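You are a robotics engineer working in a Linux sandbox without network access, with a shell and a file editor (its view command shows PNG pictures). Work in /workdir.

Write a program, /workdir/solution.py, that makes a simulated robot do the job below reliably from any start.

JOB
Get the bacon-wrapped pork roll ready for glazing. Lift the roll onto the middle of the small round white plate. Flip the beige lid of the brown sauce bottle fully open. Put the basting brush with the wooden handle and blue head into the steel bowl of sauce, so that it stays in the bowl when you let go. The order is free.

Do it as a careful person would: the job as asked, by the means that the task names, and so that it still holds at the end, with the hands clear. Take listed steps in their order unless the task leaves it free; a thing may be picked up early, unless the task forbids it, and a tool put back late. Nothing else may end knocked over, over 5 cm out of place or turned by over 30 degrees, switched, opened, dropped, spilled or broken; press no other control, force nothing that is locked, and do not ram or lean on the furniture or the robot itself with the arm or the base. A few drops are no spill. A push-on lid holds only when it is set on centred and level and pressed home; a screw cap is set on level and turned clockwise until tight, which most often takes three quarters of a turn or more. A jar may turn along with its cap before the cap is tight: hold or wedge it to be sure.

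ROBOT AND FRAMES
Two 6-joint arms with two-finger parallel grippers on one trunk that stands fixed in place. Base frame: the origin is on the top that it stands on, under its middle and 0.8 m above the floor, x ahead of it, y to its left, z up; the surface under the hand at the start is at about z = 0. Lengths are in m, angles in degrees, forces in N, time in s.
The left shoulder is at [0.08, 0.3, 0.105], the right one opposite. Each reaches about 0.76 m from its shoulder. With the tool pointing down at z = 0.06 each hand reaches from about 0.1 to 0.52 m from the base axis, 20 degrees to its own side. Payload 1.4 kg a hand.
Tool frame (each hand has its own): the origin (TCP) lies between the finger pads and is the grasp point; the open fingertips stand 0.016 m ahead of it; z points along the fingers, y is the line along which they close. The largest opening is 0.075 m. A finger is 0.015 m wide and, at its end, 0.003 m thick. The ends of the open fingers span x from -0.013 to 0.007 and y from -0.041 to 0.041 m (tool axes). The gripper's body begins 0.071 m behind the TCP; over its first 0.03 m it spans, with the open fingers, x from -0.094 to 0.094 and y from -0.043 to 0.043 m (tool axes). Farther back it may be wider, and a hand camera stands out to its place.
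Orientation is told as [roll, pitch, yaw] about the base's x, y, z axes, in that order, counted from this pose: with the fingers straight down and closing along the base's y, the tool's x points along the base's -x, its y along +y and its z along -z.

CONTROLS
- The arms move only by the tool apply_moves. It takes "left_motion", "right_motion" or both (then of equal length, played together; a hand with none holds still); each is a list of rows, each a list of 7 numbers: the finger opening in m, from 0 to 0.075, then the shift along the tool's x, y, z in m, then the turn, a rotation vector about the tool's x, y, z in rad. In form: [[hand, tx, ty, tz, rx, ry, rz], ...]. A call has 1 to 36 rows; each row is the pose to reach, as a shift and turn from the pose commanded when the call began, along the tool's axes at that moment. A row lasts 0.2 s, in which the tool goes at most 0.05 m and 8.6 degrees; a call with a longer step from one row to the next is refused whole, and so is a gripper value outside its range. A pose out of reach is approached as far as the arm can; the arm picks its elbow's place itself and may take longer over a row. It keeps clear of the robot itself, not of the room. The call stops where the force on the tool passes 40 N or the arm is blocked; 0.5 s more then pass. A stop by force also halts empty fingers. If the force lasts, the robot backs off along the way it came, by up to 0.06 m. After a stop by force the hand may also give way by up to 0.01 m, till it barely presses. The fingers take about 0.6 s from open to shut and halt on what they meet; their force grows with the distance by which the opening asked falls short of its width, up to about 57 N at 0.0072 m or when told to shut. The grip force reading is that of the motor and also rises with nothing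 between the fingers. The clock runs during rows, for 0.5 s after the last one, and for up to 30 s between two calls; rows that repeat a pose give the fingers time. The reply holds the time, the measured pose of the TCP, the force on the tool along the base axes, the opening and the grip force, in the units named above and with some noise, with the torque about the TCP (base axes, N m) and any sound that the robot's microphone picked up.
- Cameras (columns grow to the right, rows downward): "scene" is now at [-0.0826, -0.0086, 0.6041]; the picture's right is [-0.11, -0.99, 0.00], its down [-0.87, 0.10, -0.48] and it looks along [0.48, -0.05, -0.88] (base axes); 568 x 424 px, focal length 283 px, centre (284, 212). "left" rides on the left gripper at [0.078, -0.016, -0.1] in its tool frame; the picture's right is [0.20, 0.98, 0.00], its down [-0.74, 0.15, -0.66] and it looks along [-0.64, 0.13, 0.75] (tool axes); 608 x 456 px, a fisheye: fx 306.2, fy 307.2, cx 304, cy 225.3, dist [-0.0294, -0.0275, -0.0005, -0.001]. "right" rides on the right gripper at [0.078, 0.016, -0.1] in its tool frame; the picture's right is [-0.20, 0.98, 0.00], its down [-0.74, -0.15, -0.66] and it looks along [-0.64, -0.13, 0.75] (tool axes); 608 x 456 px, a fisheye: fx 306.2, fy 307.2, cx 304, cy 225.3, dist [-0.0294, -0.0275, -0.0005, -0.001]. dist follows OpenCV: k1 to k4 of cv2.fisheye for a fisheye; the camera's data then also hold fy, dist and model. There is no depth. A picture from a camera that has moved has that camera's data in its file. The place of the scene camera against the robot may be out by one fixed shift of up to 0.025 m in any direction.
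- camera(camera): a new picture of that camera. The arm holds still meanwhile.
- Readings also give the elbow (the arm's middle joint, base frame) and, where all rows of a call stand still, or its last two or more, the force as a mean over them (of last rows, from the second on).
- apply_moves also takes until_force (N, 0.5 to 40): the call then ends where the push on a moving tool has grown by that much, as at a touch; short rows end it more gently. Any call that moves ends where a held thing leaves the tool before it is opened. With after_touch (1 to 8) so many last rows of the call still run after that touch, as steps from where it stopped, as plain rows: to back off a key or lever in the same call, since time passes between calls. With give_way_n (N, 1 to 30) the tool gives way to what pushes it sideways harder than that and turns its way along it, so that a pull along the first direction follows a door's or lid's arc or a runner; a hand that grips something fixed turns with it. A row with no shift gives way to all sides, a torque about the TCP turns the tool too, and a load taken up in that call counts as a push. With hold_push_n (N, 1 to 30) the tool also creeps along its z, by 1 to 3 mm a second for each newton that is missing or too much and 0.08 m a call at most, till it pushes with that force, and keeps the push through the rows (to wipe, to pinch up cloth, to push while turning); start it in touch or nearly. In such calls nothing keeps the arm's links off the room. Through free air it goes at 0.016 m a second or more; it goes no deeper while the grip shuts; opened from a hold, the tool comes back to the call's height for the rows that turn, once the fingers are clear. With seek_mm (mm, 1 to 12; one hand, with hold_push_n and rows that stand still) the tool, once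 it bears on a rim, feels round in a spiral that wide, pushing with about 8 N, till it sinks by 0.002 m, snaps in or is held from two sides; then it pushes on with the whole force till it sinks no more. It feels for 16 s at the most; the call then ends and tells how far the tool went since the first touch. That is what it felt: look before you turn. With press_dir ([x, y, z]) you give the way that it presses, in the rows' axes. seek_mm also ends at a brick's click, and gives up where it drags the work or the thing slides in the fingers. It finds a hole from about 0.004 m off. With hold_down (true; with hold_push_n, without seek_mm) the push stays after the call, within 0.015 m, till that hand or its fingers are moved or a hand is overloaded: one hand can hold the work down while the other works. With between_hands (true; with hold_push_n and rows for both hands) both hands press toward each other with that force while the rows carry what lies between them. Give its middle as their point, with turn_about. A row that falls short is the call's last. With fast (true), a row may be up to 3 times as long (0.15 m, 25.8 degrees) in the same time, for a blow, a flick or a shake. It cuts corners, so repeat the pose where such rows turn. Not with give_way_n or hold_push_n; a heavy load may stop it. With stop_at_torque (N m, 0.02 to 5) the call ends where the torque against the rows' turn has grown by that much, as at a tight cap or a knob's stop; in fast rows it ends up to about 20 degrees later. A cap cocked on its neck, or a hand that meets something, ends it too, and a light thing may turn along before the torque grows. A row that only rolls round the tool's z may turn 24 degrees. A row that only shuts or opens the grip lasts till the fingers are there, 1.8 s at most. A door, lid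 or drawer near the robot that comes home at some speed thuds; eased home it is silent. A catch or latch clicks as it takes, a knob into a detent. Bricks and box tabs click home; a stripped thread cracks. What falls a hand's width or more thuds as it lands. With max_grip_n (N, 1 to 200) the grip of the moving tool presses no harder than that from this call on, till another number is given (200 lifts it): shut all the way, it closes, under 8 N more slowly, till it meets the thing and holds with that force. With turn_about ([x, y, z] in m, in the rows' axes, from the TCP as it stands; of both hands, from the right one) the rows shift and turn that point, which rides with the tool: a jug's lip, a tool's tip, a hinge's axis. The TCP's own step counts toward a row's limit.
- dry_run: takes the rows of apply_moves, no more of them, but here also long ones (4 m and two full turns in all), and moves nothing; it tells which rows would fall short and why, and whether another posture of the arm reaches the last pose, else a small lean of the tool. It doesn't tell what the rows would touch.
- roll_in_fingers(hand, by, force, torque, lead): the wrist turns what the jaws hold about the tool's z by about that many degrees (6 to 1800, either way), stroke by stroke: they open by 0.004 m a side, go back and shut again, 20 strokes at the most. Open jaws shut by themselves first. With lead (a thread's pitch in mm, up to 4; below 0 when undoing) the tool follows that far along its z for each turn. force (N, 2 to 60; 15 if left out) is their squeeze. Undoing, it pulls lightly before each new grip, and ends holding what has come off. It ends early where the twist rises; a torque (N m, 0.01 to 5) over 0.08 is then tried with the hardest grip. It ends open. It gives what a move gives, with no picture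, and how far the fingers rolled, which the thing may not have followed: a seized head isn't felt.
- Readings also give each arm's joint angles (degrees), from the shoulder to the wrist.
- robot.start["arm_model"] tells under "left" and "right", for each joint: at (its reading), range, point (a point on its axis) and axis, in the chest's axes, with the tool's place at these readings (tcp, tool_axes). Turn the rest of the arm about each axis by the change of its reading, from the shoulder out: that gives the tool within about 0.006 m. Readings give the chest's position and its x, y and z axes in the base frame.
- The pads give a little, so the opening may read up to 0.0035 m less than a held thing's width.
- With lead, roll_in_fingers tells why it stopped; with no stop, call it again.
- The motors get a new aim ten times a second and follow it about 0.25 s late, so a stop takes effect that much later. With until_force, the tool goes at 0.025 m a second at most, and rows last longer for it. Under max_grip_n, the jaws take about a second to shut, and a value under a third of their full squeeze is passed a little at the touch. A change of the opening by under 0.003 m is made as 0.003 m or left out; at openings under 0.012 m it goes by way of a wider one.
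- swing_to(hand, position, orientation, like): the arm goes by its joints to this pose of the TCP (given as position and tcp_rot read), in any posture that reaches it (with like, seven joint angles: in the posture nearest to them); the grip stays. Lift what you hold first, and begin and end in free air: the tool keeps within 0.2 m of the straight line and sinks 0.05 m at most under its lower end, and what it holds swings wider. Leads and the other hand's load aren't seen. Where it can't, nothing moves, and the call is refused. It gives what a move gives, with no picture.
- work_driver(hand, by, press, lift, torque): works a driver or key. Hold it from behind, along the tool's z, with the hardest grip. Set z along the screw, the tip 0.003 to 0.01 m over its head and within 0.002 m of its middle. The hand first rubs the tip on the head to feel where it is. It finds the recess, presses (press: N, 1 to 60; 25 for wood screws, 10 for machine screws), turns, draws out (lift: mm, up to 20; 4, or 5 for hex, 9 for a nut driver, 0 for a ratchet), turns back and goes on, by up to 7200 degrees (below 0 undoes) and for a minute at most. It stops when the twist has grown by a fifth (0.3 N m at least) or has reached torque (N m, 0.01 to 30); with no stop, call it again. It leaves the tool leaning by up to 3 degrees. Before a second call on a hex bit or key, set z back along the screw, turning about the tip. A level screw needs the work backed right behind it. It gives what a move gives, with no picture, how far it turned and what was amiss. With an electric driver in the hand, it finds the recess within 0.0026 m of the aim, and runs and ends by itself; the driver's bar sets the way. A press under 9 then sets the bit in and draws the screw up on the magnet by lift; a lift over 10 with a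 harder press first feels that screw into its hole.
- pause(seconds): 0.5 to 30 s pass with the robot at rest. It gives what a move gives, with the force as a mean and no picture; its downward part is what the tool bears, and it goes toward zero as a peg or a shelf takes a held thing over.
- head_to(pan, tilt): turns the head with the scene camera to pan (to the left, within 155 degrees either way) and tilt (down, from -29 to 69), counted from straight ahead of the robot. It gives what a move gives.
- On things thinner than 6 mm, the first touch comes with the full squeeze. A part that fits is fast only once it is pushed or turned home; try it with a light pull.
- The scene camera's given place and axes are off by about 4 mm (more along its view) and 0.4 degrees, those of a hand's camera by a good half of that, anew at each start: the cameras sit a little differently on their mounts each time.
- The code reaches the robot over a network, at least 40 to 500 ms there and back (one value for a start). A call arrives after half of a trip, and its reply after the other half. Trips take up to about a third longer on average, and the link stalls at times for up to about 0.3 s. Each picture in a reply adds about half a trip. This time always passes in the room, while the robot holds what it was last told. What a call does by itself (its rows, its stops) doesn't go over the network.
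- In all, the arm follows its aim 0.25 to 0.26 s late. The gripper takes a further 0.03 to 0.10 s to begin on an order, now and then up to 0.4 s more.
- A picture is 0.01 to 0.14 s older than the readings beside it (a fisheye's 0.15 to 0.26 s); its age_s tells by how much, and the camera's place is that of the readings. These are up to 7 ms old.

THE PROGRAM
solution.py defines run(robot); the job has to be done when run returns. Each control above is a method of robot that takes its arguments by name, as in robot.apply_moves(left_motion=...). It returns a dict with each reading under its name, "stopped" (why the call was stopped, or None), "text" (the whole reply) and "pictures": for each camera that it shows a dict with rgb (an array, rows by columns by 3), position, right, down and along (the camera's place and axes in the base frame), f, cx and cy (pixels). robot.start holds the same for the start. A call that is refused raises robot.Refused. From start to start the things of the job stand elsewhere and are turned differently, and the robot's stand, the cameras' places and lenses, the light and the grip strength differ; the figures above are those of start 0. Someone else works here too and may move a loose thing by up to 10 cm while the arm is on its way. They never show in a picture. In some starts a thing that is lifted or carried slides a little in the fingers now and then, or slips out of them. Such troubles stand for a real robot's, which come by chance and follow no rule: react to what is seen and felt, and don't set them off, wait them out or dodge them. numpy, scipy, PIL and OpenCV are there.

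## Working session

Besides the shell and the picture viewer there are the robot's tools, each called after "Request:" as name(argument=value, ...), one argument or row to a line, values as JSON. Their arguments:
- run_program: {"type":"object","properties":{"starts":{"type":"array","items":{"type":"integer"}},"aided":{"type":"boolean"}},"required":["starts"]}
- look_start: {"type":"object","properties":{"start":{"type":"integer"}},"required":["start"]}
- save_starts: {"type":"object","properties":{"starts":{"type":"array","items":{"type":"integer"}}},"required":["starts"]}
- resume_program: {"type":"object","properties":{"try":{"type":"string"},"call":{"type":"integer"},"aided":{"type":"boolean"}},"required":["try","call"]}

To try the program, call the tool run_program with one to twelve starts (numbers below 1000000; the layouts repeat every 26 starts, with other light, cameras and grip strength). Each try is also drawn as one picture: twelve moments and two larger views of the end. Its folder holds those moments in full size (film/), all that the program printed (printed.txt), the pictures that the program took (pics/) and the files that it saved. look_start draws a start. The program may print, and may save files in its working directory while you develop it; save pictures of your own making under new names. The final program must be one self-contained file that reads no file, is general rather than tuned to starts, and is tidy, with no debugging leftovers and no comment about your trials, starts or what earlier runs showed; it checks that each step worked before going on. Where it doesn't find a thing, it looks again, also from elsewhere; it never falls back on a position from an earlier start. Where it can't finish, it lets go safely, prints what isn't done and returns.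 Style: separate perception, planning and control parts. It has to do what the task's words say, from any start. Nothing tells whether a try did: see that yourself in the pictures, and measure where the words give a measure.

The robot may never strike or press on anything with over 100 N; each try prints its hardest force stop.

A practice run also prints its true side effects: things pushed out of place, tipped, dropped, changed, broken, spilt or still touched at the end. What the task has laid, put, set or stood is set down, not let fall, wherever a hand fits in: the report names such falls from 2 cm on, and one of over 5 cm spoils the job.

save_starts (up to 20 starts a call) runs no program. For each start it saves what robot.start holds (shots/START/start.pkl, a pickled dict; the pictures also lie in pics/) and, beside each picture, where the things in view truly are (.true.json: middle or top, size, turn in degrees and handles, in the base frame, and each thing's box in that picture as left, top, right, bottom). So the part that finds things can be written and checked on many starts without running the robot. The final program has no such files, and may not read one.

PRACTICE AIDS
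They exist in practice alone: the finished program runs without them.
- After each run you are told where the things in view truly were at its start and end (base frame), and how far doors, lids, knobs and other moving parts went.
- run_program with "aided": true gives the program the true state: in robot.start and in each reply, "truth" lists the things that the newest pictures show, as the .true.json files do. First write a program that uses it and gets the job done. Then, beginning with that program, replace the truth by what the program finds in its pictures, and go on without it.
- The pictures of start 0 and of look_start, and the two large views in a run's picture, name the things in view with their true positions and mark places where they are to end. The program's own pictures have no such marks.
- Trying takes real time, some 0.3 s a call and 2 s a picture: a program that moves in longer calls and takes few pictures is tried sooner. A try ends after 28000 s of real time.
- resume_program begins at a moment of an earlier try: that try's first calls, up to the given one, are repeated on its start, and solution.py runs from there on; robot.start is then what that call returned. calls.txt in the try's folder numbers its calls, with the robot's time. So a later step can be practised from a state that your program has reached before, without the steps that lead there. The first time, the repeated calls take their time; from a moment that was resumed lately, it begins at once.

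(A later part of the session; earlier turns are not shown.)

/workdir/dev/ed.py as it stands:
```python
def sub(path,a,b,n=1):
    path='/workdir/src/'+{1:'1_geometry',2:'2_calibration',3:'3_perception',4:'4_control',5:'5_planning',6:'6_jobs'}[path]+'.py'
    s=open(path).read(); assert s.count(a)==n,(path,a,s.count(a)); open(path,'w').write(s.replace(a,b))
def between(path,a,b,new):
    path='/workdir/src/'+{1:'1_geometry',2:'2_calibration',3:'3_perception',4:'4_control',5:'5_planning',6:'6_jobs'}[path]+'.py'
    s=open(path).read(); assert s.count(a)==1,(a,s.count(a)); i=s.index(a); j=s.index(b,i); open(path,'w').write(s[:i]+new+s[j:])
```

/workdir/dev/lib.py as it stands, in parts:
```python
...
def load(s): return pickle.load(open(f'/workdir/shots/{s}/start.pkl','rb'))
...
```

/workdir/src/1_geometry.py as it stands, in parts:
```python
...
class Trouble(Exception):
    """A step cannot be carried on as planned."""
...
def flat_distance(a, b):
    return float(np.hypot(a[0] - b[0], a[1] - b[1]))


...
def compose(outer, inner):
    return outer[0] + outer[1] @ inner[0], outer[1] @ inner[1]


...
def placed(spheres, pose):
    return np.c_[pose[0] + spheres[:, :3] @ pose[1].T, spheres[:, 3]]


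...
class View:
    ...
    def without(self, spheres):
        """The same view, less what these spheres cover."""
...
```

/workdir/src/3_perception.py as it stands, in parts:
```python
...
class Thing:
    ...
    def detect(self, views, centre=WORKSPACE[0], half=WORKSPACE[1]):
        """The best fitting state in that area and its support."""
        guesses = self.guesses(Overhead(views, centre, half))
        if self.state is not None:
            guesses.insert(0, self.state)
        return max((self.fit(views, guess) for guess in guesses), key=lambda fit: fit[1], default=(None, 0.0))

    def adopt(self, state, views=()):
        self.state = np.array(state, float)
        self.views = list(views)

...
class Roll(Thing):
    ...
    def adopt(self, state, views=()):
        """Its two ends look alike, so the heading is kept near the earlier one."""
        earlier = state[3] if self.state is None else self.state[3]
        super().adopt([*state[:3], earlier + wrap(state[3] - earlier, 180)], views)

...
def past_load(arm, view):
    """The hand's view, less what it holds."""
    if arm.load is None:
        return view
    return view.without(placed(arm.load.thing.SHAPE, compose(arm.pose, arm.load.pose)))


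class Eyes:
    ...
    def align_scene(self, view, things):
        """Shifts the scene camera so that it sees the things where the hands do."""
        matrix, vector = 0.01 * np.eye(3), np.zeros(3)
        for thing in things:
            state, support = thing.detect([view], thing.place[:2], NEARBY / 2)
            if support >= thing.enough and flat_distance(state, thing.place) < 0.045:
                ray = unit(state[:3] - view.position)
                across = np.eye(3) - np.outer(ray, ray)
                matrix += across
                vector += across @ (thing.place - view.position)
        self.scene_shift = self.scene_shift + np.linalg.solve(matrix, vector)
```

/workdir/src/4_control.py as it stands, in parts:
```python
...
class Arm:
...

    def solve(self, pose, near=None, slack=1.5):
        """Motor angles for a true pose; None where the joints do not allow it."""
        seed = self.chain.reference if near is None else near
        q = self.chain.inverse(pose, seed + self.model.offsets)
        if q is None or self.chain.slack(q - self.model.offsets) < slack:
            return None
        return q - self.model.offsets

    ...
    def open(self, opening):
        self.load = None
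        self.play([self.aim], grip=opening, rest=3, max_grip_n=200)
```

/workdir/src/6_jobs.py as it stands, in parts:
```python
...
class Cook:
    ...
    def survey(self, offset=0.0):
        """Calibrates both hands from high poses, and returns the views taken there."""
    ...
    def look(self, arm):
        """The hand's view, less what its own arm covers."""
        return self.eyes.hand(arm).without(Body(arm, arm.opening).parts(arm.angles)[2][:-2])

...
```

```bash
cd /workdir && cat src/6_jobs.py; cat dev/ed.py dev/log.py dev/sum.py dev/base.py dev/t9.py
```

```text
# ---------------------------------------------------------------------------
# The jobs
# ---------------------------------------------------------------------------

ATTEMPTS = 7
# Left-hand poses above all that stands on the table: position, azimuth, dip, spin.
SURVEY = [((0.36, 0.30, 0.25), 0, 66, 0), ((0.40, 0.25, 0.23), -25, 68, 35),
          ((0.30, 0.22, 0.30), -15, 55, -35), ((0.27, 0.16, 0.31), -45, 50, 10),
          ((0.36, 0.12, 0.30), -45, 55, -25), ((0.25, 0.27, 0.26), -10, 58, 40),
          ((0.265, 0.33, 0.225), -20, 66, -10)]
BUMP_FORCE = 12.0
TOUCH_FORCE = 4.0
TAB_FORCES = (3, 6, 8, 9.5, 11, 13, 15, 17, 19, 21, 24)


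class Cook:
    """Looks, plans, acts and checks, step by step."""

    def __init__(self, robot):
        self.rig = Rig(robot)
        self.eyes = Eyes(self.rig)
        self.world = World()
        self.calibration = Calibration(self.rig.models)

    # -- Getting about ------------------------------------------------------

    def space(self, arm, opening=0.0):
        return Space(self.world, arm, max(arm.opening, opening), arm.load)

    def go(self, arm, pose, opening=None):
        if arm.load is None:
            arm.run(self.space(arm, opening or 0.0).route(pose, CRUISE_HEIGHT, BRISK), grip=opening)
        else:
            arm.run(self.space(arm).route(pose, CARRY_HEIGHT, GENTLE))
        arm.resync()
        if np.linalg.norm(arm.pose[0] - pose[0]) > 0.025:
            raise Trouble(f"the {arm.hand} arm did not get where it was sent")

    def back_out(self, arm, distance=0.06):
        """Draws the hand back along its fingers, as far as it reaches."""
        for share in (1.0, 0.7, 0.4):
            path = arm.solve_all(straight(arm.target, backed(arm.target, share * distance), *GENTLE), arm.aim, 0.0)
            if path is not None:
                arm.play(path)
                break
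        arm.resync()

    def withdraw(self, arm):
        """Sets down whatever the hand holds, lets go and parks the arm."""
        if arm.load is not None:
            thing = arm.load.thing
            if arm.holding:
                lowest = self.space(arm).measure(arm.aim)[1]
                arm.feel(moved(arm.target, -(lowest + 0.003) * UP), 2 * TOUCH_FORCE)
            thing.adopt(thing.state_at(compose(arm.pose, arm.load.pose)))
        if arm.load is not None or arm.holding:
            arm.open(arm.opening + 0.026)
        gap, lowest = self.space(arm).measure(arm.aim)
        if gap < 0.015 or lowest < 0.05:
            self.back_out(arm)
        if np.linalg.norm(arm.pose[0] - home_pose(arm)[0]) > 0.02:
            self.go(arm, home_pose(arm))

    def withdraw_both(self):
        """A hand that holds something goes last."""
        for arm in sorted(self.rig.arms, key=lambda arm: arm.holding):
            try:
                self.withdraw(arm)
            except Trouble as trouble:
                print(f"Parking: {trouble}.")

    # -- Looking ------------------------------------------------------------

    def survey(self, offset=0.0):
        """Calibrates both hands from high poses, and returns the views taken there."""
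        shots = []
        for arm in self.rig.arms:
            poses = [(np.array([x + offset, y * arm.side, z]), pointing(azimuth * arm.side, dip, spin * arm.side))
                     for (x, y, z), azimuth, dip, spin in SURVEY]
            for q in [q for q in map(arm.solve, poses) if q is not None]:
                arm.run(arm.joint_path(arm.aim, q), grip=FULL_OPENING)
                arm.resync()
                shots.append((arm, arm.angles, self.eyes.hand(arm)))
                self.calibration.add(*shots[-1][1:])
            arm.run(arm.joint_path(arm.aim, arm.solve(home_pose(arm))))
            self.eyes.balance([view for owner, _, view in shots if owner is arm])
        if self.calibration.solve() > 1.5:
            raise Trouble("the hands' pictures do not agree with their poses")
        for arm, q, view in shots:
            view.position, view.rot = arm.model.camera_pose(q)
        return [view for _, _, view in shots]

    def prepare(self):
        arms = self.rig.arms
        postures = [(arm, q) for arm in arms for q in (arm.aim, arm.solve(home_pose(arm)))]
        views = self.survey(-0.015 if self.calibration.shots else 0.0)
        for thing in self.world.things:
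            state, support = thing.detect(views)
            if support >= thing.enough:
                thing.adopt(state)
        self.eyes.align_scene(self.eyes.scene(), self.world.known())
        self.refresh()
        self.world.set_clutter(self.calibration.landmarks(),
                               np.vstack([Body(arm, FULL_OPENING).spheres(q) for arm, q in postures]))

    def refresh(self):
        """Brings the places up to date with the scene camera; returns the things it does not show."""
        arms = self.rig.arms
        view = self.eyes.scene().without(
            np.vstack([Body(arm, arm.opening, arm.load).spheres(arm.angles) for arm in arms]))
        held = [arm.load.thing for arm in arms if arm.load is not None]
        return [thing for thing in self.world.things if thing not in held and not thing.observe_from_afar(view)]

    def search(self, things):
        """With both arms parked: makes sure of these things, by the scene camera or else the hands."""
        missing = [thing for thing in self.refresh() if thing in things]
        if missing:
            views = self.survey(np.random.uniform(-0.02, 0.01))
            for thing in missing:
                state, support = thing.detect(views)
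                if support >= thing.enough:
                    thing.adopt(state)
                elif thing.state is None:
                    raise Trouble(f"the {thing.name} was not found")

    def look(self, arm):
        """The hand's view, less what its own arm covers."""
        return self.eyes.hand(arm).without(Body(arm, arm.opening).parts(arm.angles)[2][:-2])

    def inspect(self, arm, things, unlike=()):
        """Goes where the hand's camera shows these things, and returns that view."""
        tried = []
        for _ in range(4):
            pose = self.space(arm).viewpoint(things, unlike, tried)
            self.go(arm, pose)
            view = past_load(arm, self.look(arm))
            if all([thing.observe(view) for thing in things]):
                return view
            tried.append(pose[1][:, 2])
        raise Trouble(f"the {arm.hand} hand does not see the " + " and the ".join(thing.name for thing in things))

    def confirm(self, arm, thing, within):
        """A look from where the hand is: the thing has to be where it was taken to be."""
        before, view = thing.place.copy(), self.look(arm)
        if not thing.observe(view):
            raise Trouble(f"the {thing.name} is no longer where it was")
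        if flat_distance(before, thing.place) > within:
            raise Trouble(f"the {thing.name} has moved")
        return view

    def check_load(self, errand, arm):
        """Makes sure that the thing is still held, and sees how it sits in the fingers."""
        if not errand.WIDTHS[0] < arm.opening < errand.WIDTHS[1]:
            raise Trouble(f"the {errand.thing.name} is not between the fingers")
        thing, view = errand.thing, self.look(arm)
        thing.adopt(thing.state_at(compose(arm.pose, arm.load.pose)))
        if thing.observe_held(view):
            arm.load = Load(thing, compose(invert(arm.pose), thing.pose()))
        return past_load(arm, view)

    # -- The roll and the brush ----------------------------------------------

    def pick_up(self, errand):
        thing = errand.thing
        grasp = errand.plan_grasp(self.rig.arms)
        arm, before = grasp.arm, thing.place.copy()
        self.inspect(arm, [thing], [errand.pick_poses(grasp)[1][1][:, 2]])
        if flat_distance(before, thing.place) > 0.012:
            grasp = errand.plan_grasp([arm])
        self.go(arm, errand.pick_poses(grasp)[0], grasp.opening)
        self.confirm(arm, thing, 0.015)
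        hover, grip, lifted = errand.pick_poses(grasp)
        errand.failed.append((arm, grasp.style))
        arm.line(backed(grip, errand.HOVER - 0.015))
        if arm.feel(backed(grip, errand.TOUCH_DOWN), BUMP_FORCE) > 0.008:
            raise Trouble(f"the fingers met something on their way to the {thing.name}")
        if errand.TOUCH_DOWN and arm.feel(grip, TOUCH_FORCE):
            arm.line(moved(arm.target, 0.0015 * UP))
        arm.shut(errand.GRIP_FORCE)
        if not errand.WIDTHS[0] < arm.opening < errand.WIDTHS[1]:
            arm.open(grasp.opening)
            raise Trouble(f"the fingers did not close on the {thing.name}")
        errand.failed.pop()
        place, _ = compose(invert(arm.pose), thing.pose())
        arm.load = Load(thing, (place * [1, 0, 1], grasp.pose[1].T))  # the jaws centre and square it
        arm.line(lifted)
        self.check_load(errand, arm)
        return arm

    def set_down(self, errand, arm):
        self.refresh()
        for _ in range(4):
            direction = errand.plan_drop(arm)
            self.go(arm, errand.drop_poses(arm, arm.load, direction)[0])
            before = errand.goal.place.copy()
            if not errand.goal.observe(self.check_load(errand, arm)):
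                self.inspect(arm, [errand.goal])
            if flat_distance(before, errand.goal.place) < 0.018:
                break
        else:
            raise Trouble(f"the {errand.goal.name} does not stay in its place")
        _, over, near, _, _ = errand.drop_poses(arm, arm.load, direction)
        arm.line(over, near)
        self.check_load(errand, arm)
        _, _, near, home, _ = errand.drop_poses(arm, arm.load, direction)
        arm.settle(near)
        arm.feel(moved((arm.target[0], home[1]), home[0] - near[0]), TOUCH_FORCE)
        errand.thing.adopt(errand.thing.state_at(compose(arm.pose, arm.load.pose)))
        arm.open(arm.opening + 0.026)
        self.back_out(arm)

    def verify(self, errand, arm):
        """Two looks at the thing and its goal, from different sides."""
        self.inspect(arm, [errand.goal, errand.thing])
        if not errand.is_done():
            self.inspect(arm, [errand.goal, errand.thing], [arm.pose[1][:, 2]])
        return errand.is_done()

    def carry(self, errand):
        self.search([errand.thing, errand.goal])
        if errand.is_done():
            nearest = min(self.rig.arms, key=lambda arm: flat_distance(arm.pose[0], errand.goal.place))
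            if self.verify(errand, nearest):
                return
            self.withdraw(nearest)
        arm = self.pick_up(errand)
        self.set_down(errand, arm)
        errand.thing.observe(self.look(arm))
        if not self.verify(errand, arm):
            raise Trouble(f"the {errand.thing.name} does not lie as it should in the {errand.goal.name}")

    # -- The lid --------------------------------------------------------------

    def study_bottle(self):
        """Finds the tab of the shut lid, by the scene camera and the hands."""
        bottle, views = self.world.bottle, [self.eyes.scene()]
        unlike = {arm: [] for arm in self.rig.arms}
        for arm in 2 * self.rig.arms:
            views.append(self.inspect(arm, [bottle], unlike[arm]))
            unlike[arm].append(arm.pose[1][:, 2])
            self.withdraw(arm)
            if len(views) > 2 and bottle.find_tab(views):
                return
        raise Trouble("the lid's tab was not made out")

    def hold_bottle(self, plan):
        """The opening hand watches the bottle while the other one goes to it and takes hold."""
        bottle, holder, opener = self.world.bottle, plan.holder, plan.opener
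        planned = bottle.place.copy()
        self.inspect(holder, [bottle])
        if flat_distance(planned, bottle.place) > 0.02:
            raise Trouble("the bottle has moved")
        before, grip = plan.hold_poses()
        self.go(holder, before, FULL_OPENING)
        opener.shut(15)
        self.go(opener, plan.watching())
        self.confirm(opener, bottle, 0.018)
        holder.settle(before)
        if holder.feel(moved(holder.target, grip[0] - before[0]), BUMP_FORCE) > 0.008:
            raise Trouble("the fingers met something on their way to the bottle")
        holder.shut(30)
        if abs(holder.opening - 2 * Bottle.RADIUS) > 0.007:
            raise Trouble("the fingers did not close on the bottle")

    def read_lid(self, plan):
        bottle = self.world.bottle
        if not bottle.find_lid(self.confirm(plan.opener, bottle, 0.02)):
            raise Trouble("the lid cannot be seen")
        return bottle.angle

    def snap_lid(self, plan):
        """Lifts the tab ever harder until it gives, while the bottle is held down."""
        holder, opener = plan.holder, plan.opener
        relaxed = holder.aim
        holder.press(relaxed, -6.0 * UP, holder.pose[0])
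        opener.line(plan.before_tab())
        self.confirm(opener, self.world.bottle, 0.01)
        before, under = plan.before_tab(), plan.under_tab()
        opener.line(before)
        opener.settle(before)
        opener.line(moved(opener.target, under[0] - before[0]), pace=SLOW)
        q = opener.path_through([moved(opener.target, 0.003 * UP)], SLOW)[-1]
        tip = compose(under, (plan.FINGERTIP, np.eye(3)))[0]
        for force in TAB_FORCES:
            opener.press(q, force * UP - (1.5 + 0.1 * force) * level(self.world.bottle.tab), tip)
            if compose(opener.pose, (plan.FINGERTIP, np.eye(3)))[0][2] - tip[2] > 0.018:
                break
        holder.run(holder.joint_path(holder.aim, relaxed, SLOW))
        opener.line(moved(opener.target, 0.012 * level(self.world.bottle.tab)), plan.watching())

    def open_lid(self):
        bottle = self.world.bottle
        self.search([bottle])
        if bottle.angle < 10:
            self.study_bottle()
        plan = LidPlan.choose(self.world, self.rig)
        self.hold_bottle(plan)
        beyond = 8
        for _ in range(5):
            angle = self.read_lid(plan)
            if angle >= plan.FULLY_OPEN - 4:
                break
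            if angle < 20:
                self.snap_lid(plan)
                plan.reach += 0.002
            else:
                plan.opener.line(*plan.sweep(angle, plan.FULLY_OPEN + beyond), pace=SLOW, rest=2)
                plan.opener.line(*plan.unsweep(), plan.watching())
                beyond += 7
        plan.holder.open(FULL_OPENING)
        self.back_out(plan.holder)
        if self.read_lid(plan) < plan.FULLY_OPEN - 6:
            raise Trouble("the lid is not fully open")

    # -- All together ---------------------------------------------------------

    def attempt(self, title, job, *arguments):
        for _ in range(ATTEMPTS):
            try:
                job(*arguments)
                return True
            except Trouble as trouble:
                print(f"{title}: {trouble}.")
            finally:
                self.withdraw_both()
        return False

    def work(self):
        """Returns what is left undone."""
        errands = {"Roll onto the plate": RollErrand(self.world), "Brush into the bowl": BrushErrand(self.world)}
        lid = "Lid open"
        if not self.attempt("Looking round", self.prepare):
            return [*errands, lid]
        done = {title: self.attempt(title, self.carry, errand) for title, errand in errands.items()}
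        done[lid] = self.attempt(lid, self.open_lid)
        self.refresh()
        for title, errand in errands.items():
            if not done[title] or not errand.is_done():
                done[title] = self.attempt(title, self.carry, errand)
        return [title for title in done if not done[title]]


def run(robot):
    undone = Cook(robot).work()
    print("Not done: " + "; ".join(undone) + "." if undone else "All three steps are done.")
def sub(path,a,b,n=1):
    path='/workdir/src/'+{1:'1_geometry',2:'2_calibration',3:'3_perception',4:'4_control',5:'5_planning',6:'6_jobs'}[path]+'.py'
    s=open(path).read(); assert s.count(a)==n,(path,a,s.count(a)); open(path,'w').write(s.replace(a,b))
def between(path,a,b,new):
    path='/workdir/src/'+{1:'1_geometry',2:'2_calibration',3:'3_perception',4:'4_control',5:'5_planning',6:'6_jobs'}[path]+'.py'
    s=open(path).read(); assert s.count(a)==1,(a,s.count(a)); i=s.index(a); j=s.index(b,i); open(path,'w').write(s[:i]+new+s[j:])


# ---- dev only
import pickle, os, sys, time
np.set_printoptions(precision=4,suppress=True,linewidth=190)
_LOG=open('log.txt','w')
def dlog(*a): print(*a,file=_LOG,flush=True)
_n=[0]; _calls=[0]; _RIG=[None]; _cpu=[time.process_time()]
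_call=Rig.call
def _c(self,control,**a):
    _RIG[0]=self; _calls[0]+=1; r=_call(self,control,**a); return r
Rig.call=_c
_play=Arm.play
def _p(self,path,grip=None,rest=1,**o):
    cpu=time.process_time()-_cpu[0]
    why=_play(self,path,grip,rest,**o); r=self.rig.reply; _cpu[0]=time.process_time()
    f=sys._getframe(1); names=[]
    while f and len(names)<3:
        if f.f_code.co_name not in('run','line','_w'): names.append(f.f_code.co_name)
        f=f.f_back
    if 'survey' not in names or why: dlog(f"#{_calls[0]} {self.hand[0]} t{r['clock']:.0f} cpu{cpu:.1f} {'<'.join(names[:2])} n{len(path)} aim",self.target[0].round(3),'err',((self.pose[0]-self.target[0])*1000).round(1),'F',r[self.hand+'_contact_force'],'w',self.opening,why or '',*[l for l in r['text'].split('\n') if 'sound' in l or 'hear' in l])
    return why
Arm.play=_p
def _save(v,rig,arm=None):
    _n[0]+=1; v.n=_n[0]
    pickle.dump(dict(rgb=v.rgb,usable=np.packbits(v.usable),pic={k:x for k,x in rig.reply['pictures'][v.camera].items() if k!='rgb'},pose=(v.position,v.rot),tool=arm and arm.pose,hand=v.camera,q=arm and arm.angles,grey=v.grey,truth=rig.reply.get('truth'),t=rig.reply['clock']),open(f'v{_n[0]:03d}.pkl','wb'))
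    return v
_h=Eyes.hand; _s=Eyes.scene
Eyes.hand=lambda self,arm:_save(_h(self,arm),self.rig,arm)
Eyes.scene=lambda self:_save(_s(self),self.rig)
def _tr(name):
    key={'plate':'side plate','bowl':'steel sauce bowl','roll':'bacon-wrapped pork roll','brush':'pastry brush','bottle':'sauce flip lid'}[name]
    for t in _RIG[0].reply.get('truth') or []:
        if t['name']==key: return ('T',t.get('centre',t.get('top')),t.get('yaw',''),t.get('tilt',''),t.get('now',''))
    return ()
_det=Thing.detect
def _d(self,views,*a):
    st,su=_det(self,views,*a); dlog('   detect',self.name,'v%d'%views[-1].n,views[-1].camera,st,round(su,2),*_tr(self.name)); return st,su
Thing.detect=_d
_cl=Cook.check_load
def _w(self,e,arm):
    b=arm.load.pose; v=_cl(self,e,arm); a=arm.load.pose; dlog('   load v%d'%v.n,(a[0]*1000).round(1),'change',((a[0]-b[0])*1000).round(1),round(angle_between(a[1],b[1]),1),e.thing.state,*_tr(e.thing.name)); return v
Cook.check_load=_w
def _wrap(cls,name,show):
    f=getattr(cls,name)
    def _w(self,*a,**k):
        r=f(self,*a,**k); dlog('  ',name,*show(self,r,*a)); return r
    setattr(cls,name,_w)
_wrap(Errand,'plan_grasp',lambda s,r,*a:(r.arm.hand,r.style,r.opening))
_wrap(Errand,'plan_drop',lambda s,r,*a:(r,))
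_wrap(Bottle,'find_tab',lambda s,r,*a:(r,s.tab))
_wrap(Bottle,'find_lid',lambda s,r,*a:(r,s.angle))
_wrap(Thing,'observe',lambda s,r,*a:(s.name,r,s.state))
_wrap(Eyes,'align_scene',lambda s,r,*a:(s.scene_shift,))
_wrap(World,'set_clutter',lambda s,r,*a:(len(s.clutter),))
_wrap(Calibration,'solve',lambda s,r,*a:(round(r,2),len(s.pairs),*[np.r_[m.errors[:6],m.errors[6:9]*1000].round(1) for m in s.models.values()]))
_wrap(Cook,'hold_bottle',lambda s,r,p:(p.holder.hand,round(heading(p.hold[:,2])),round(p.hold[2,2],2),p.slant,p.dip))
_wrap(Cook,'verify',lambda s,r,e,a:(r,round(flat_distance(e.thing.place,e.goal.place),4)))
_ti=Trouble.__init__
def _t(self,*a): Exception.__init__(self,*a); dlog('TROUBLE',*a)
Trouble.__init__=_t
import sys,glob,re
for d in sorted(glob.glob(f'/workdir/runs/{sys.argv[1]}_start*'),key=lambda d:int(d.split('start')[1])):
    L=open(d+'/log.txt').read().split('\n')
    sup={}
    for l in L:
        m=re.match(r'\s+detect (\w+) v(\d+) (\w+) (\[.*?\]|None) ([\d.]+)',l)
        if m: sup.setdefault(m[1],[]).append((float(m[5]),m[2]+m[3][0]))
    g=lambda k:[l.split(k)[1].strip() for l in L if l.startswith('   '+k)]
    snaps=sum('press<snap' in l for l in L)
    ch=[re.search(r'change \[(.*?)\] ([\d.]+)',l) for l in L if l.startswith('   load')]
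    mx=max(max(abs(float(x)) for x in c[1].split()) for c in ch) if ch else 0; ma=max(float(c[2]) for c in ch) if ch else 0
    print(d.split('start')[1],' '.join(f'{k[:3]}{min(v)[0]}@{min(v)[1]}' for k,v in sup.items()),'cal',[x.split()[:2] for x in g('solve')],'tab',[x.split()[1] for x in g('find_tab')],'lid',[x.split()[1] for x in g('find_lid')],'snap',snaps-1,'hold',g('hold_bottle'),'slide',mx,ma,'ver',[x.split()[1] for x in g('verify')])
    for l in L:
        if l.startswith('TROUBLE'): print('     ',l[:150])
import pickle,glob,sys,os,time,json
for f in sorted(glob.glob('/workdir/src/[1-6]_*.py')): exec(compile(open(f).read(),f,'exec'))
np.set_printoptions(precision=4,suppress=True,linewidth=170)
load=lambda s:pickle.load(open(f'/workdir/shots/{s}/start.pkl','rb'))
def lv(run,n):
    d=pickle.load(open(f'/workdir/runs/{run}/v{n:03d}.pkl','rb')); v=View({**d['pic'],'rgb':d['rgb']},d['hand'],d['pose']); u=d['usable']
    v.usable=u if u.ndim==2 else np.unpackbits(u)[:v.usable.size].reshape(v.usable.shape).astype(bool); v.d=d; v.grey=d.get('grey',v.grey); return v
def grid(ims,n,out='/workdir/view/a.png'):
    H=max(i.shape[0] for i in ims);W=max(i.shape[1] for i in ims)
    ims=[cv2.copyMakeBorder(np.ascontiguousarray(i if i.ndim==3 else np.dstack([i]*3)),0,H-i.shape[0],0,W-i.shape[1],0) for i in ims]
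    while len(ims)%n: ims.append(ims[0]*0)
    cv2.imwrite(out,np.vstack([np.hstack(ims[i:i+n]) for i in range(0,len(ims),n)])[:,:,::-1])
def crop(v,P,half=60,k=3,pts=(),gain=1.0,flip=False):
    u=np.round(v.pixels(P)).astype(int); im=cv2.copyMakeBorder(v.rgb,400,400,400,400,0)[u[1]+400-half:u[1]+400+half,u[0]+400-half:u[0]+400+half]
    im=np.clip(cv2.resize(im,None,fx=k,fy=k,interpolation=cv2.INTER_CUBIC)*float(gain),0,255).astype(np.uint8)
    if len(pts):
        for x in v.pixels(np.array(pts)): cv2.circle(im,tuple(np.round((x-u+half+.5)*k-.5).astype(int).tolist()),1,(0,255,0),-1)
    return np.ascontiguousarray(im[::-1,::-1]) if flip else im
def full(v,th=None,x=None,k=.66):
    im=v.rgb.copy(); im[~v.usable]//=2
    if th is not None:
        for u in th._points(v,np.array(x,float)): cv2.circle(im,tuple(np.round(np.clip(u,-99,999)).astype(int).tolist()),2,(0,255,0),-1)
    return cv2.resize(im,None,fx=k,fy=k,interpolation=cv2.INTER_AREA)
class Fake:
    def __init__(s,n): s.start=load(n)
def ds(s,run='015'):
    r=f'{run}_start{s}'; n=len(glob.glob(f'/workdir/runs/{r}/v*.pkl'))
    V=[lv(r,k) for k in range(1,n+1)]; S=View(pickle.load(open(f'/workdir/runs/{r}/scene.pk','rb'))[0]); S.d=dict(hand='scene')
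    st=pickle.load(open(f'/workdir/runs/{r}/start.pk','rb')); M={h:HandModel(st,h) for h in HANDS}
    for h,e in pickle.load(open(f'/workdir/runs/{r}/cal.pk','rb')).items(): M[h].errors=e
    for v in V: v.position,v.rot=M[v.d['hand']].camera_pose(v.d['q']); v.model=M[v.d['hand']]
    o=np.array([0,[0,-.1,-.05][s%3],0])
    T=dict(roll=o+[.438,.284,.043],plate=o+[.38,-.02,.006],cap=o+[.24,.1,.194],brush=o+[.251,-.171,.022],bowl=o+[.44,-.185,.053])
    for h,vs in (('left',V[:7]),('right',V[7:14]),('scene',[S])):
        g=table_colour(vs)
        for v in V+[S]:
            if v.d['hand']==h: v.grey=g
    return V,S,T
ALL=(3,4,5,6,7,8,9,10,11,12); FULL=(3,5,6,8,9,12)
def show(th,v,x,half=110,k=2,gain=1.3):
    return crop(v,x[:3],half,k,np.vstack([l for l,_ in th.loops(v,np.array(x,float))]),gain)
def mkworld(s):
    c=Cook(Fake(s)); w=c.world; o=np.array([0,[0,-.1,-.05][s%3],0])
    w.roll.adopt([*(o+[.435,.284,.043]),100]); w.plate.adopt(o+[.38,-.02,.019]); w.bowl.adopt(o+[.44,-.185,.052]); w.brush.adopt([*(o+[.251,-.171,.022]),-92,11]); w.bottle.adopt(o+[.24,.1,.187]); w.bottle.tab=180
    w.clutter=o+np.array([[.52,.44,.1],[.53,.43,.12],[.41,.48,.05],[.6,.12,.05],[.62,.2,.05],[.7,.4,.13]])
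    for a in c.rig.arms: a.aim=a.solve(home_pose(a))
    return c
exec(open('/workdir/dev/base.py').read())
for s in (0,1,2):
    c=mkworld(s); w=c.world
    for E in (RollErrand,BrushErrand):
        e=E(w); t=time.time(); g=e.plan_grasp(c.rig.arms); arm=g.arm; t1=time.time()-t
        sp=Space(w,arm,g.opening); P=e.pick_poses(g); vp=sp.viewpoint(e.thing,[P[1][1][:,2]]); t2=time.time()-t
        r=sp.route(vp,CRUISE_HEIGHT,BRISK); arm.aim=r[-1]; r2=sp.route(P[0],CRUISE_HEIGHT,BRISK); t3=time.time()-t
        arm.aim=arm.solve(P[2]); arm.load=Load(e.thing,invert(g.pose)); c.rig.reply[arm.hand+'_gripper_width']=np.mean(e.WIDTHS); d=e.plan_drop(arm); D=e.drop_poses(arm,arm.load,d)
        s2=c.space(arm); r3=s2.route(D[0],CARRY_HEIGHT,GENTLE)
        print(s,e.thing.name,arm.hand,g.style,g.opening,'rate',round(sp.rate(P,(e.thing,)),2),'view',round(heading(vp[1][:,2])),vp[1][2,2].round(2),len(r),len(r2),'drop',d,round(s2.rate(D[:4],(e.goal,)),2),len(r3),'zmax',max(arm.model.tool_pose(q)[0][2] for q in r3).round(3),np.round([t1,t2,t3,time.time()-t],1))
        e.thing.adopt(e.thing.state_at(e.stations(d)[2])); arm.load=None; arm.aim=arm.solve(D[4]); c.rig.reply[arm.hand+'_gripper_width']=.075
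        vp=c.space(arm).viewpoint(e.goal,[]); r=c.space(arm).route(vp,CRUISE_HEIGHT,BRISK); arm.aim=r[-1]; r2=c.space(arm).route(home_pose(arm),CRUISE_HEIGHT,BRISK); print('    verify',round(heading(vp[1][:,2])),vp[1][2,2].round(2),len(r),len(r2),e.is_done()); arm.aim=r2[-1]
    t=time.time(); p=LidPlan.choose(w,c.rig); print('  lid',p.holder.hand,round(heading(p.hold[:,2])),p.hold[2,2].round(2),p.slant,p.dip,p.under_tab()[1][:,0],p.under_tab()[0]+p.under_tab()[1]@p.FINGERTIP-w.bottle.place,p.on_arc(90)[0]+p.under_tab()[1]@p.FINGERTIP-w.bottle.place,round(time.time()-t,1))
    vp=c.space(p.holder).viewpoint(w.bottle,[]); r=c.space(p.holder).route(vp,CRUISE_HEIGHT,BRISK); p.holder.aim=r[-1]; r2=c.space(p.holder).route(p.hold_poses()[0],CRUISE_HEIGHT,BRISK); p.holder.aim=r2[-1]
    c.rig.reply[p.opener.hand+'_gripper_width']=0; r3=c.space(p.opener).route(p.watching(),CRUISE_HEIGHT,BRISK); print('    ',round(heading(vp[1][:,2])),vp[1][2,2].round(2),len(r),len(r2),len(r3),round(time.time()-t,1))
```

View /workdir/start0/pics/000_scene.png

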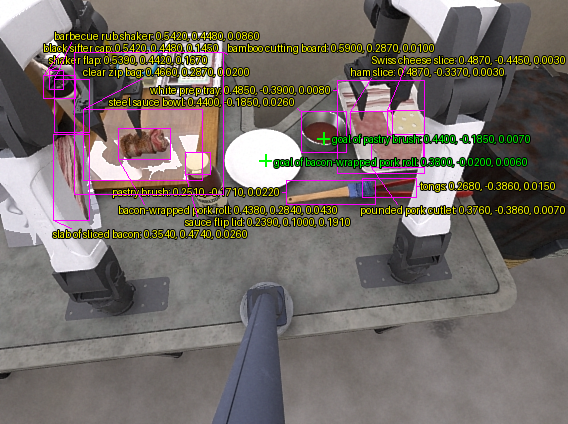

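```bash
cd /workdir && ls runs | tail -30; ls runs/019_start17 | head -20; cat runs/019_start17/printed.txt; grep -n "TROUBLE\|plan_\|load v" runs/019_start17/log.txt | cut -c1-220 | head -40
```

```text
015_start5
015_start6
015_start7
015_start8
015_start9
016_start0
017_start1
017_start2
018_start10
018_start11
018_start12
018_start3
018_start4
018_start5
018_start6
018_start7
018_start8
018_start9
019_start13
019_start14
019_start15
019_start16
019_start17
019_start18
019_start19
019_start20
019_start21
019_start22
019_start23
019_start24
calls.txt
film
film.png
log.txt
pics
printed.txt
solution.py
v001.pkl
v002.pkl
v003.pkl
v004.pkl
v005.pkl
v006.pkl
v007.pkl
v008.pkl
v009.pkl
v010.pkl
v011.pkl
v012.pkl
v013.pkl
Brush into the bowl: the brush has moved.
Brush into the bowl: the right arm was stopped: stopped in row 7 (right hand): the held thing left the tool; the commanded pose is now the measured one.
Brush into the bowl: no hand can take the brush to the bowl.
Brush into the bowl: no hand can take the brush to the bowl.
Brush into the bowl: no hand can take the brush to the bowl.
Brush into the bowl: no hand can take the brush to the bowl.
Brush into the bowl: no hand can take the brush to the bowl.
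Brush into the bowl: no hand can take the brush to the bowl.
Brush into the bowl: no hand can take the brush to the bowl.
Brush into the bowl: no hand can take the brush to the bowl.
Brush into the bowl: no hand can take the brush to the bowl.
Brush into the bowl: no hand can take the brush to the bowl.
Brush into the bowl: no hand can take the brush to the bowl.
Brush into the bowl: no hand can take the brush to the bowl.
Not done: Brush into the bowl.
14:   plan_grasp left (180, 75, 0) 0.075
25:   load v20 [-0.1 -0.   1.1] change [0. 0. 0.] 0.0 [  0.426    0.2476   0.0709 101.4389] T [0.434, 0.235, 0.067]   
26:   plan_drop 160
28:   load v22 [-0.1 -0.   1.1] change [0. 0. 0.] 0.0 [  0.4004  -0.054    0.0723 159.4074] T [0.403, -0.063, 0.065]   
32:   load v23 [-0.1 -0.   1.1] change [0. 0. 0.] 0.0 [  0.3795  -0.0602   0.0453 159.6122] T [0.382, -0.069, 0.039]   
47:   plan_grasp right (180, 80, 0.033) 0.045
51:   plan_grasp right (180, 80, 0.033) 0.045
55:TROUBLE the brush has moved
57:   plan_grasp right (180, 80, 0.033) 0.045
70:   load v32 [32.1 -0.1  7.5] change [-1.8 -0.1  3.2] 0.3 [  0.2478  -0.1526   0.0427 -92.3127   0.4   ] T [0.24, -0.162, 0.044] -94.0 0 
71:   plan_drop 270
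73:TROUBLE the right arm was stopped: stopped in row 7 (right hand): the held thing left the tool; the commanded pose is now the measured one
78:TROUBLE no hand can take the brush to the bowl
79:TROUBLE no hand can take the brush to the bowl
80:TROUBLE no hand can take the brush to the bowl
81:TROUBLE no hand can take the brush to the bowl
82:TROUBLE no hand can take the brush to the bowl
134:TROUBLE no hand can take the brush to the bowl
135:TROUBLE no hand can take the brush to the bowl
136:TROUBLE no hand can take the brush to the bowl
137:TROUBLE no hand can take the brush to the bowl
138:TROUBLE no hand can take the brush to the bowl
139:TROUBLE no hand can take the brush to the bowl
140:TROUBLE no hand can take the brush to the bowl
```

```bash
cd /workdir && cat > /tmp/e.py <<'EOF'
exec(open('/workdir/dev/ed.py').read())
# survey: per hand
sub(6,'''        """Calibrates both hands from high poses, and returns the views taken there."""''','''        """Calibrates both hands from high poses, and looks for the things in the views taken there."""''')
sub(6,'''    def survey(self, offset=0.0):''','''    def survey(self, things, offset):''')
sub(6,'''        return [view for _, _, view in shots]
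''','''        for thing in things:
            finds = []
            for arm in self.rig.arms:
                state, support = thing.detect([view for owner, _, view in shots if owner is arm])
                if support >= thing.enough:
                    finds.append((support - arm.distance(state), state))
            if finds:
                thing.adopt(max(finds, key=lambda find: find[0])[1])
''')
between(6,'''        views = self.survey(-0.015 if self.calibration.shots else 0.0)''','''        self.eyes.align_scene(''','''        self.survey(self.world.things, -0.015 if self.calibration.shots else 0.0)
''')
between(6,'''        if missing:
            views = self.survey(''','''    def look(self, arm):''','''        if missing:
            self.survey(missing, np.random.uniform(-0.02, 0.01))
        for thing in missing:
            if thing.state is None:
                raise Trouble(f"the {thing.name} was not found")

    def nearest_arm(self, thing):
        return min(self.rig.arms, key=lambda arm: arm.distance(thing.place))

''')
sub(4,'''    def solve(self, pose, near=None, slack=1.5):''','''    def distance(self, point):
        return flat_distance(point, self.chain.points[0])

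    def solve(self, pose, near=None, slack=1.5):''')
sub(3,'''    return view.without(placed(arm.load.thing.SHAPE, compose(arm.pose, arm.load.pose)))''','''    return view.without(placed(arm.load.thing.SHAPE, compose(arm.pose, arm.load.pose)))''')
EOF
python3 /tmp/e.py; sed -n 44,82p runs/019_start17/log.txt | cut -c1-200
```

```text
   observe roll True [  0.3839  -0.0627   0.0302 158.8146]
   verify True 0.0027
#56 l t96 cpu0.4 go<withdraw n15 aim [0.27 0.32 0.26] err [ 1.7  0.6 -3.2] F [0.3, -1.1, -2.8] w 0.0747 
   plan_grasp right (180, 80, 0.033) 0.045
#58 r t99 cpu1.1 go<inspect n6 aim [ 0.206 -0.2    0.113] err [-3.9  0.9 -1. ] F [-1.6, -0.7, -2.1] w 0.075 
   detect brush v27 right [  0.2706  -0.2189   0.0141 265.3092  13.9004] 0.99 T [0.251, -0.221, 0.022] -92.0 11 
   observe brush True [  0.2706  -0.2189   0.0141 265.3092  13.9004]
   plan_grasp right (180, 80, 0.033) 0.045
#60 r t105 cpu1.4 go<pick_up n15 aim [ 0.274 -0.182  0.086] err [-1.5  1.3  0.7] F [-1.6, -1.7, -0.8] w 0.045 
   detect brush v28 right [  0.2464  -0.1548   0.008  268.0376  -2.9729] 1.0 T [0.24, -0.163, 0.006] -94.0 0 
   observe brush True [  0.2464  -0.1548   0.008  268.0376  -2.9729]
TROUBLE the brush has moved
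#62 r t110 cpu0.7 go<withdraw n13 aim [ 0.27 -0.32  0.26] err [1.6 1.5 0.6] F [-1.9, -1.0, -2.1] w 0.045 
   plan_grasp right (180, 80, 0.033) 0.045
#64 r t114 cpu1.5 go<inspect n7 aim [ 0.196 -0.153  0.095] err [-3.5  0.3  1.6] F [-0.5, 0.0, 1.1] w 0.045 
   detect brush v30 right [  0.2583  -0.159   -0.0019 264.2042   3.3726] 0.94 T [0.24, -0.163, 0.006] -94.0 0 
   observe brush True [  0.2465  -0.1552   0.0073 268.1004   0.2145]
#66 r t119 cpu0.9 go<pick_up n15 aim [ 0.247 -0.136  0.086] err [-0.1 -0.3 -0.2] F [-1.2, -1.8, -0.4] w 0.045 
   detect brush v31 right [  0.2475  -0.154    0.004  267.3198   4.1062] 0.97 T [0.24, -0.163, 0.006] -94.0 0 
   observe brush True [  0.2471  -0.1544   0.0074 267.6072   0.8519]
#68 r t121 cpu0.7 pick_up<carry n2 aim [ 0.248 -0.132  0.071] err [ 0.4 -0.4  0.1] F [0.5, -0.5, 1.1] w 0.045 
#69 r t124 cpu0.0 feel<pick_up n10 aim [ 0.248 -0.124  0.026] err [-0.8  0.3  1.3] F [0.4, -1.0, 1.9] w 0.045 
#70 r t125 cpu0.0 feel<pick_up n3 aim [ 0.249 -0.122  0.016] err [0. 0. 0.] F [0.7, -0.9, 1.5] w 0.045 stopped in row 4 (right hand): the force on the tool changed by as much as was asked; the command
#71 r t126 cpu0.0 pick_up<carry n1 aim [ 0.249 -0.122  0.017] err [ 0.  -0.1 -0.8] F [1.4, 0.2, -2.0] w 0.045 
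#72 r t130 cpu0.0 shut<pick_up n1 aim [ 0.249 -0.122  0.017] err [ 0.4  0.4 -0.1] F [0.6, 0.0, 0.3] w 0.0158 
#73 r t131 cpu0.0 pick_up<carry n3 aim [ 0.248 -0.122  0.057] err [ 0.4  0.1 -1.7] F [-1.6, -1.7, -2.2] w 0.0158 
   load v32 [32.1 -0.1  7.5] change [-1.8 -0.1  3.2] 0.3 [  0.2478  -0.1526   0.0427 -92.3127   0.4   ] T [0.24, -0.162, 0.044] -94.0 0 
   plan_drop 270
#76 r t135 cpu0.4 go<set_down n19 aim [ 0.319 -0.15   0.104] err [0. 0. 0.] F [-0.8, 0.0, -0.9] w 0.0 stopped in row 7 (right hand): the held thing left the tool; the commanded pose is now the measure
TROUBLE the right arm was stopped: stopped in row 7 (right hand): the held thing left the tool; the commanded pose is now the measured one
#77 r t136 cpu0.0 open<withdraw n1 aim [ 0.319 -0.15   0.104] err [-0.   0.1 -0. ] F [0.7, -0.1, -0.1] w 0.026 
#78 r t138 cpu0.0 back_out<withdraw n4 aim [ 0.318 -0.163  0.163] err [ 0.8 -0.2 -0.8] F [-0.4, 1.5, -1.7] w 0.026 
#79 r t142 cpu0.0 go<withdraw n13 aim [ 0.27 -0.32  0.26] err [ 0.9 -1.1 -0.2] F [0.4, -0.8, 0.3] w 0.026 
   detect brush v34 scene [  0.3039  -0.1607  -0.0072 270.3034  -6.3333] 0.99 T [0.286, -0.159, 0.019] -89.0 8 
TROUBLE no hand can take the brush to the bowl
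TROUBLE no hand can take the brush to the bowl
TROUBLE no hand can take the brush to the bowl
TROUBLE no hand can take the brush to the bowl
TROUBLE no hand can take the brush to the bowl
```

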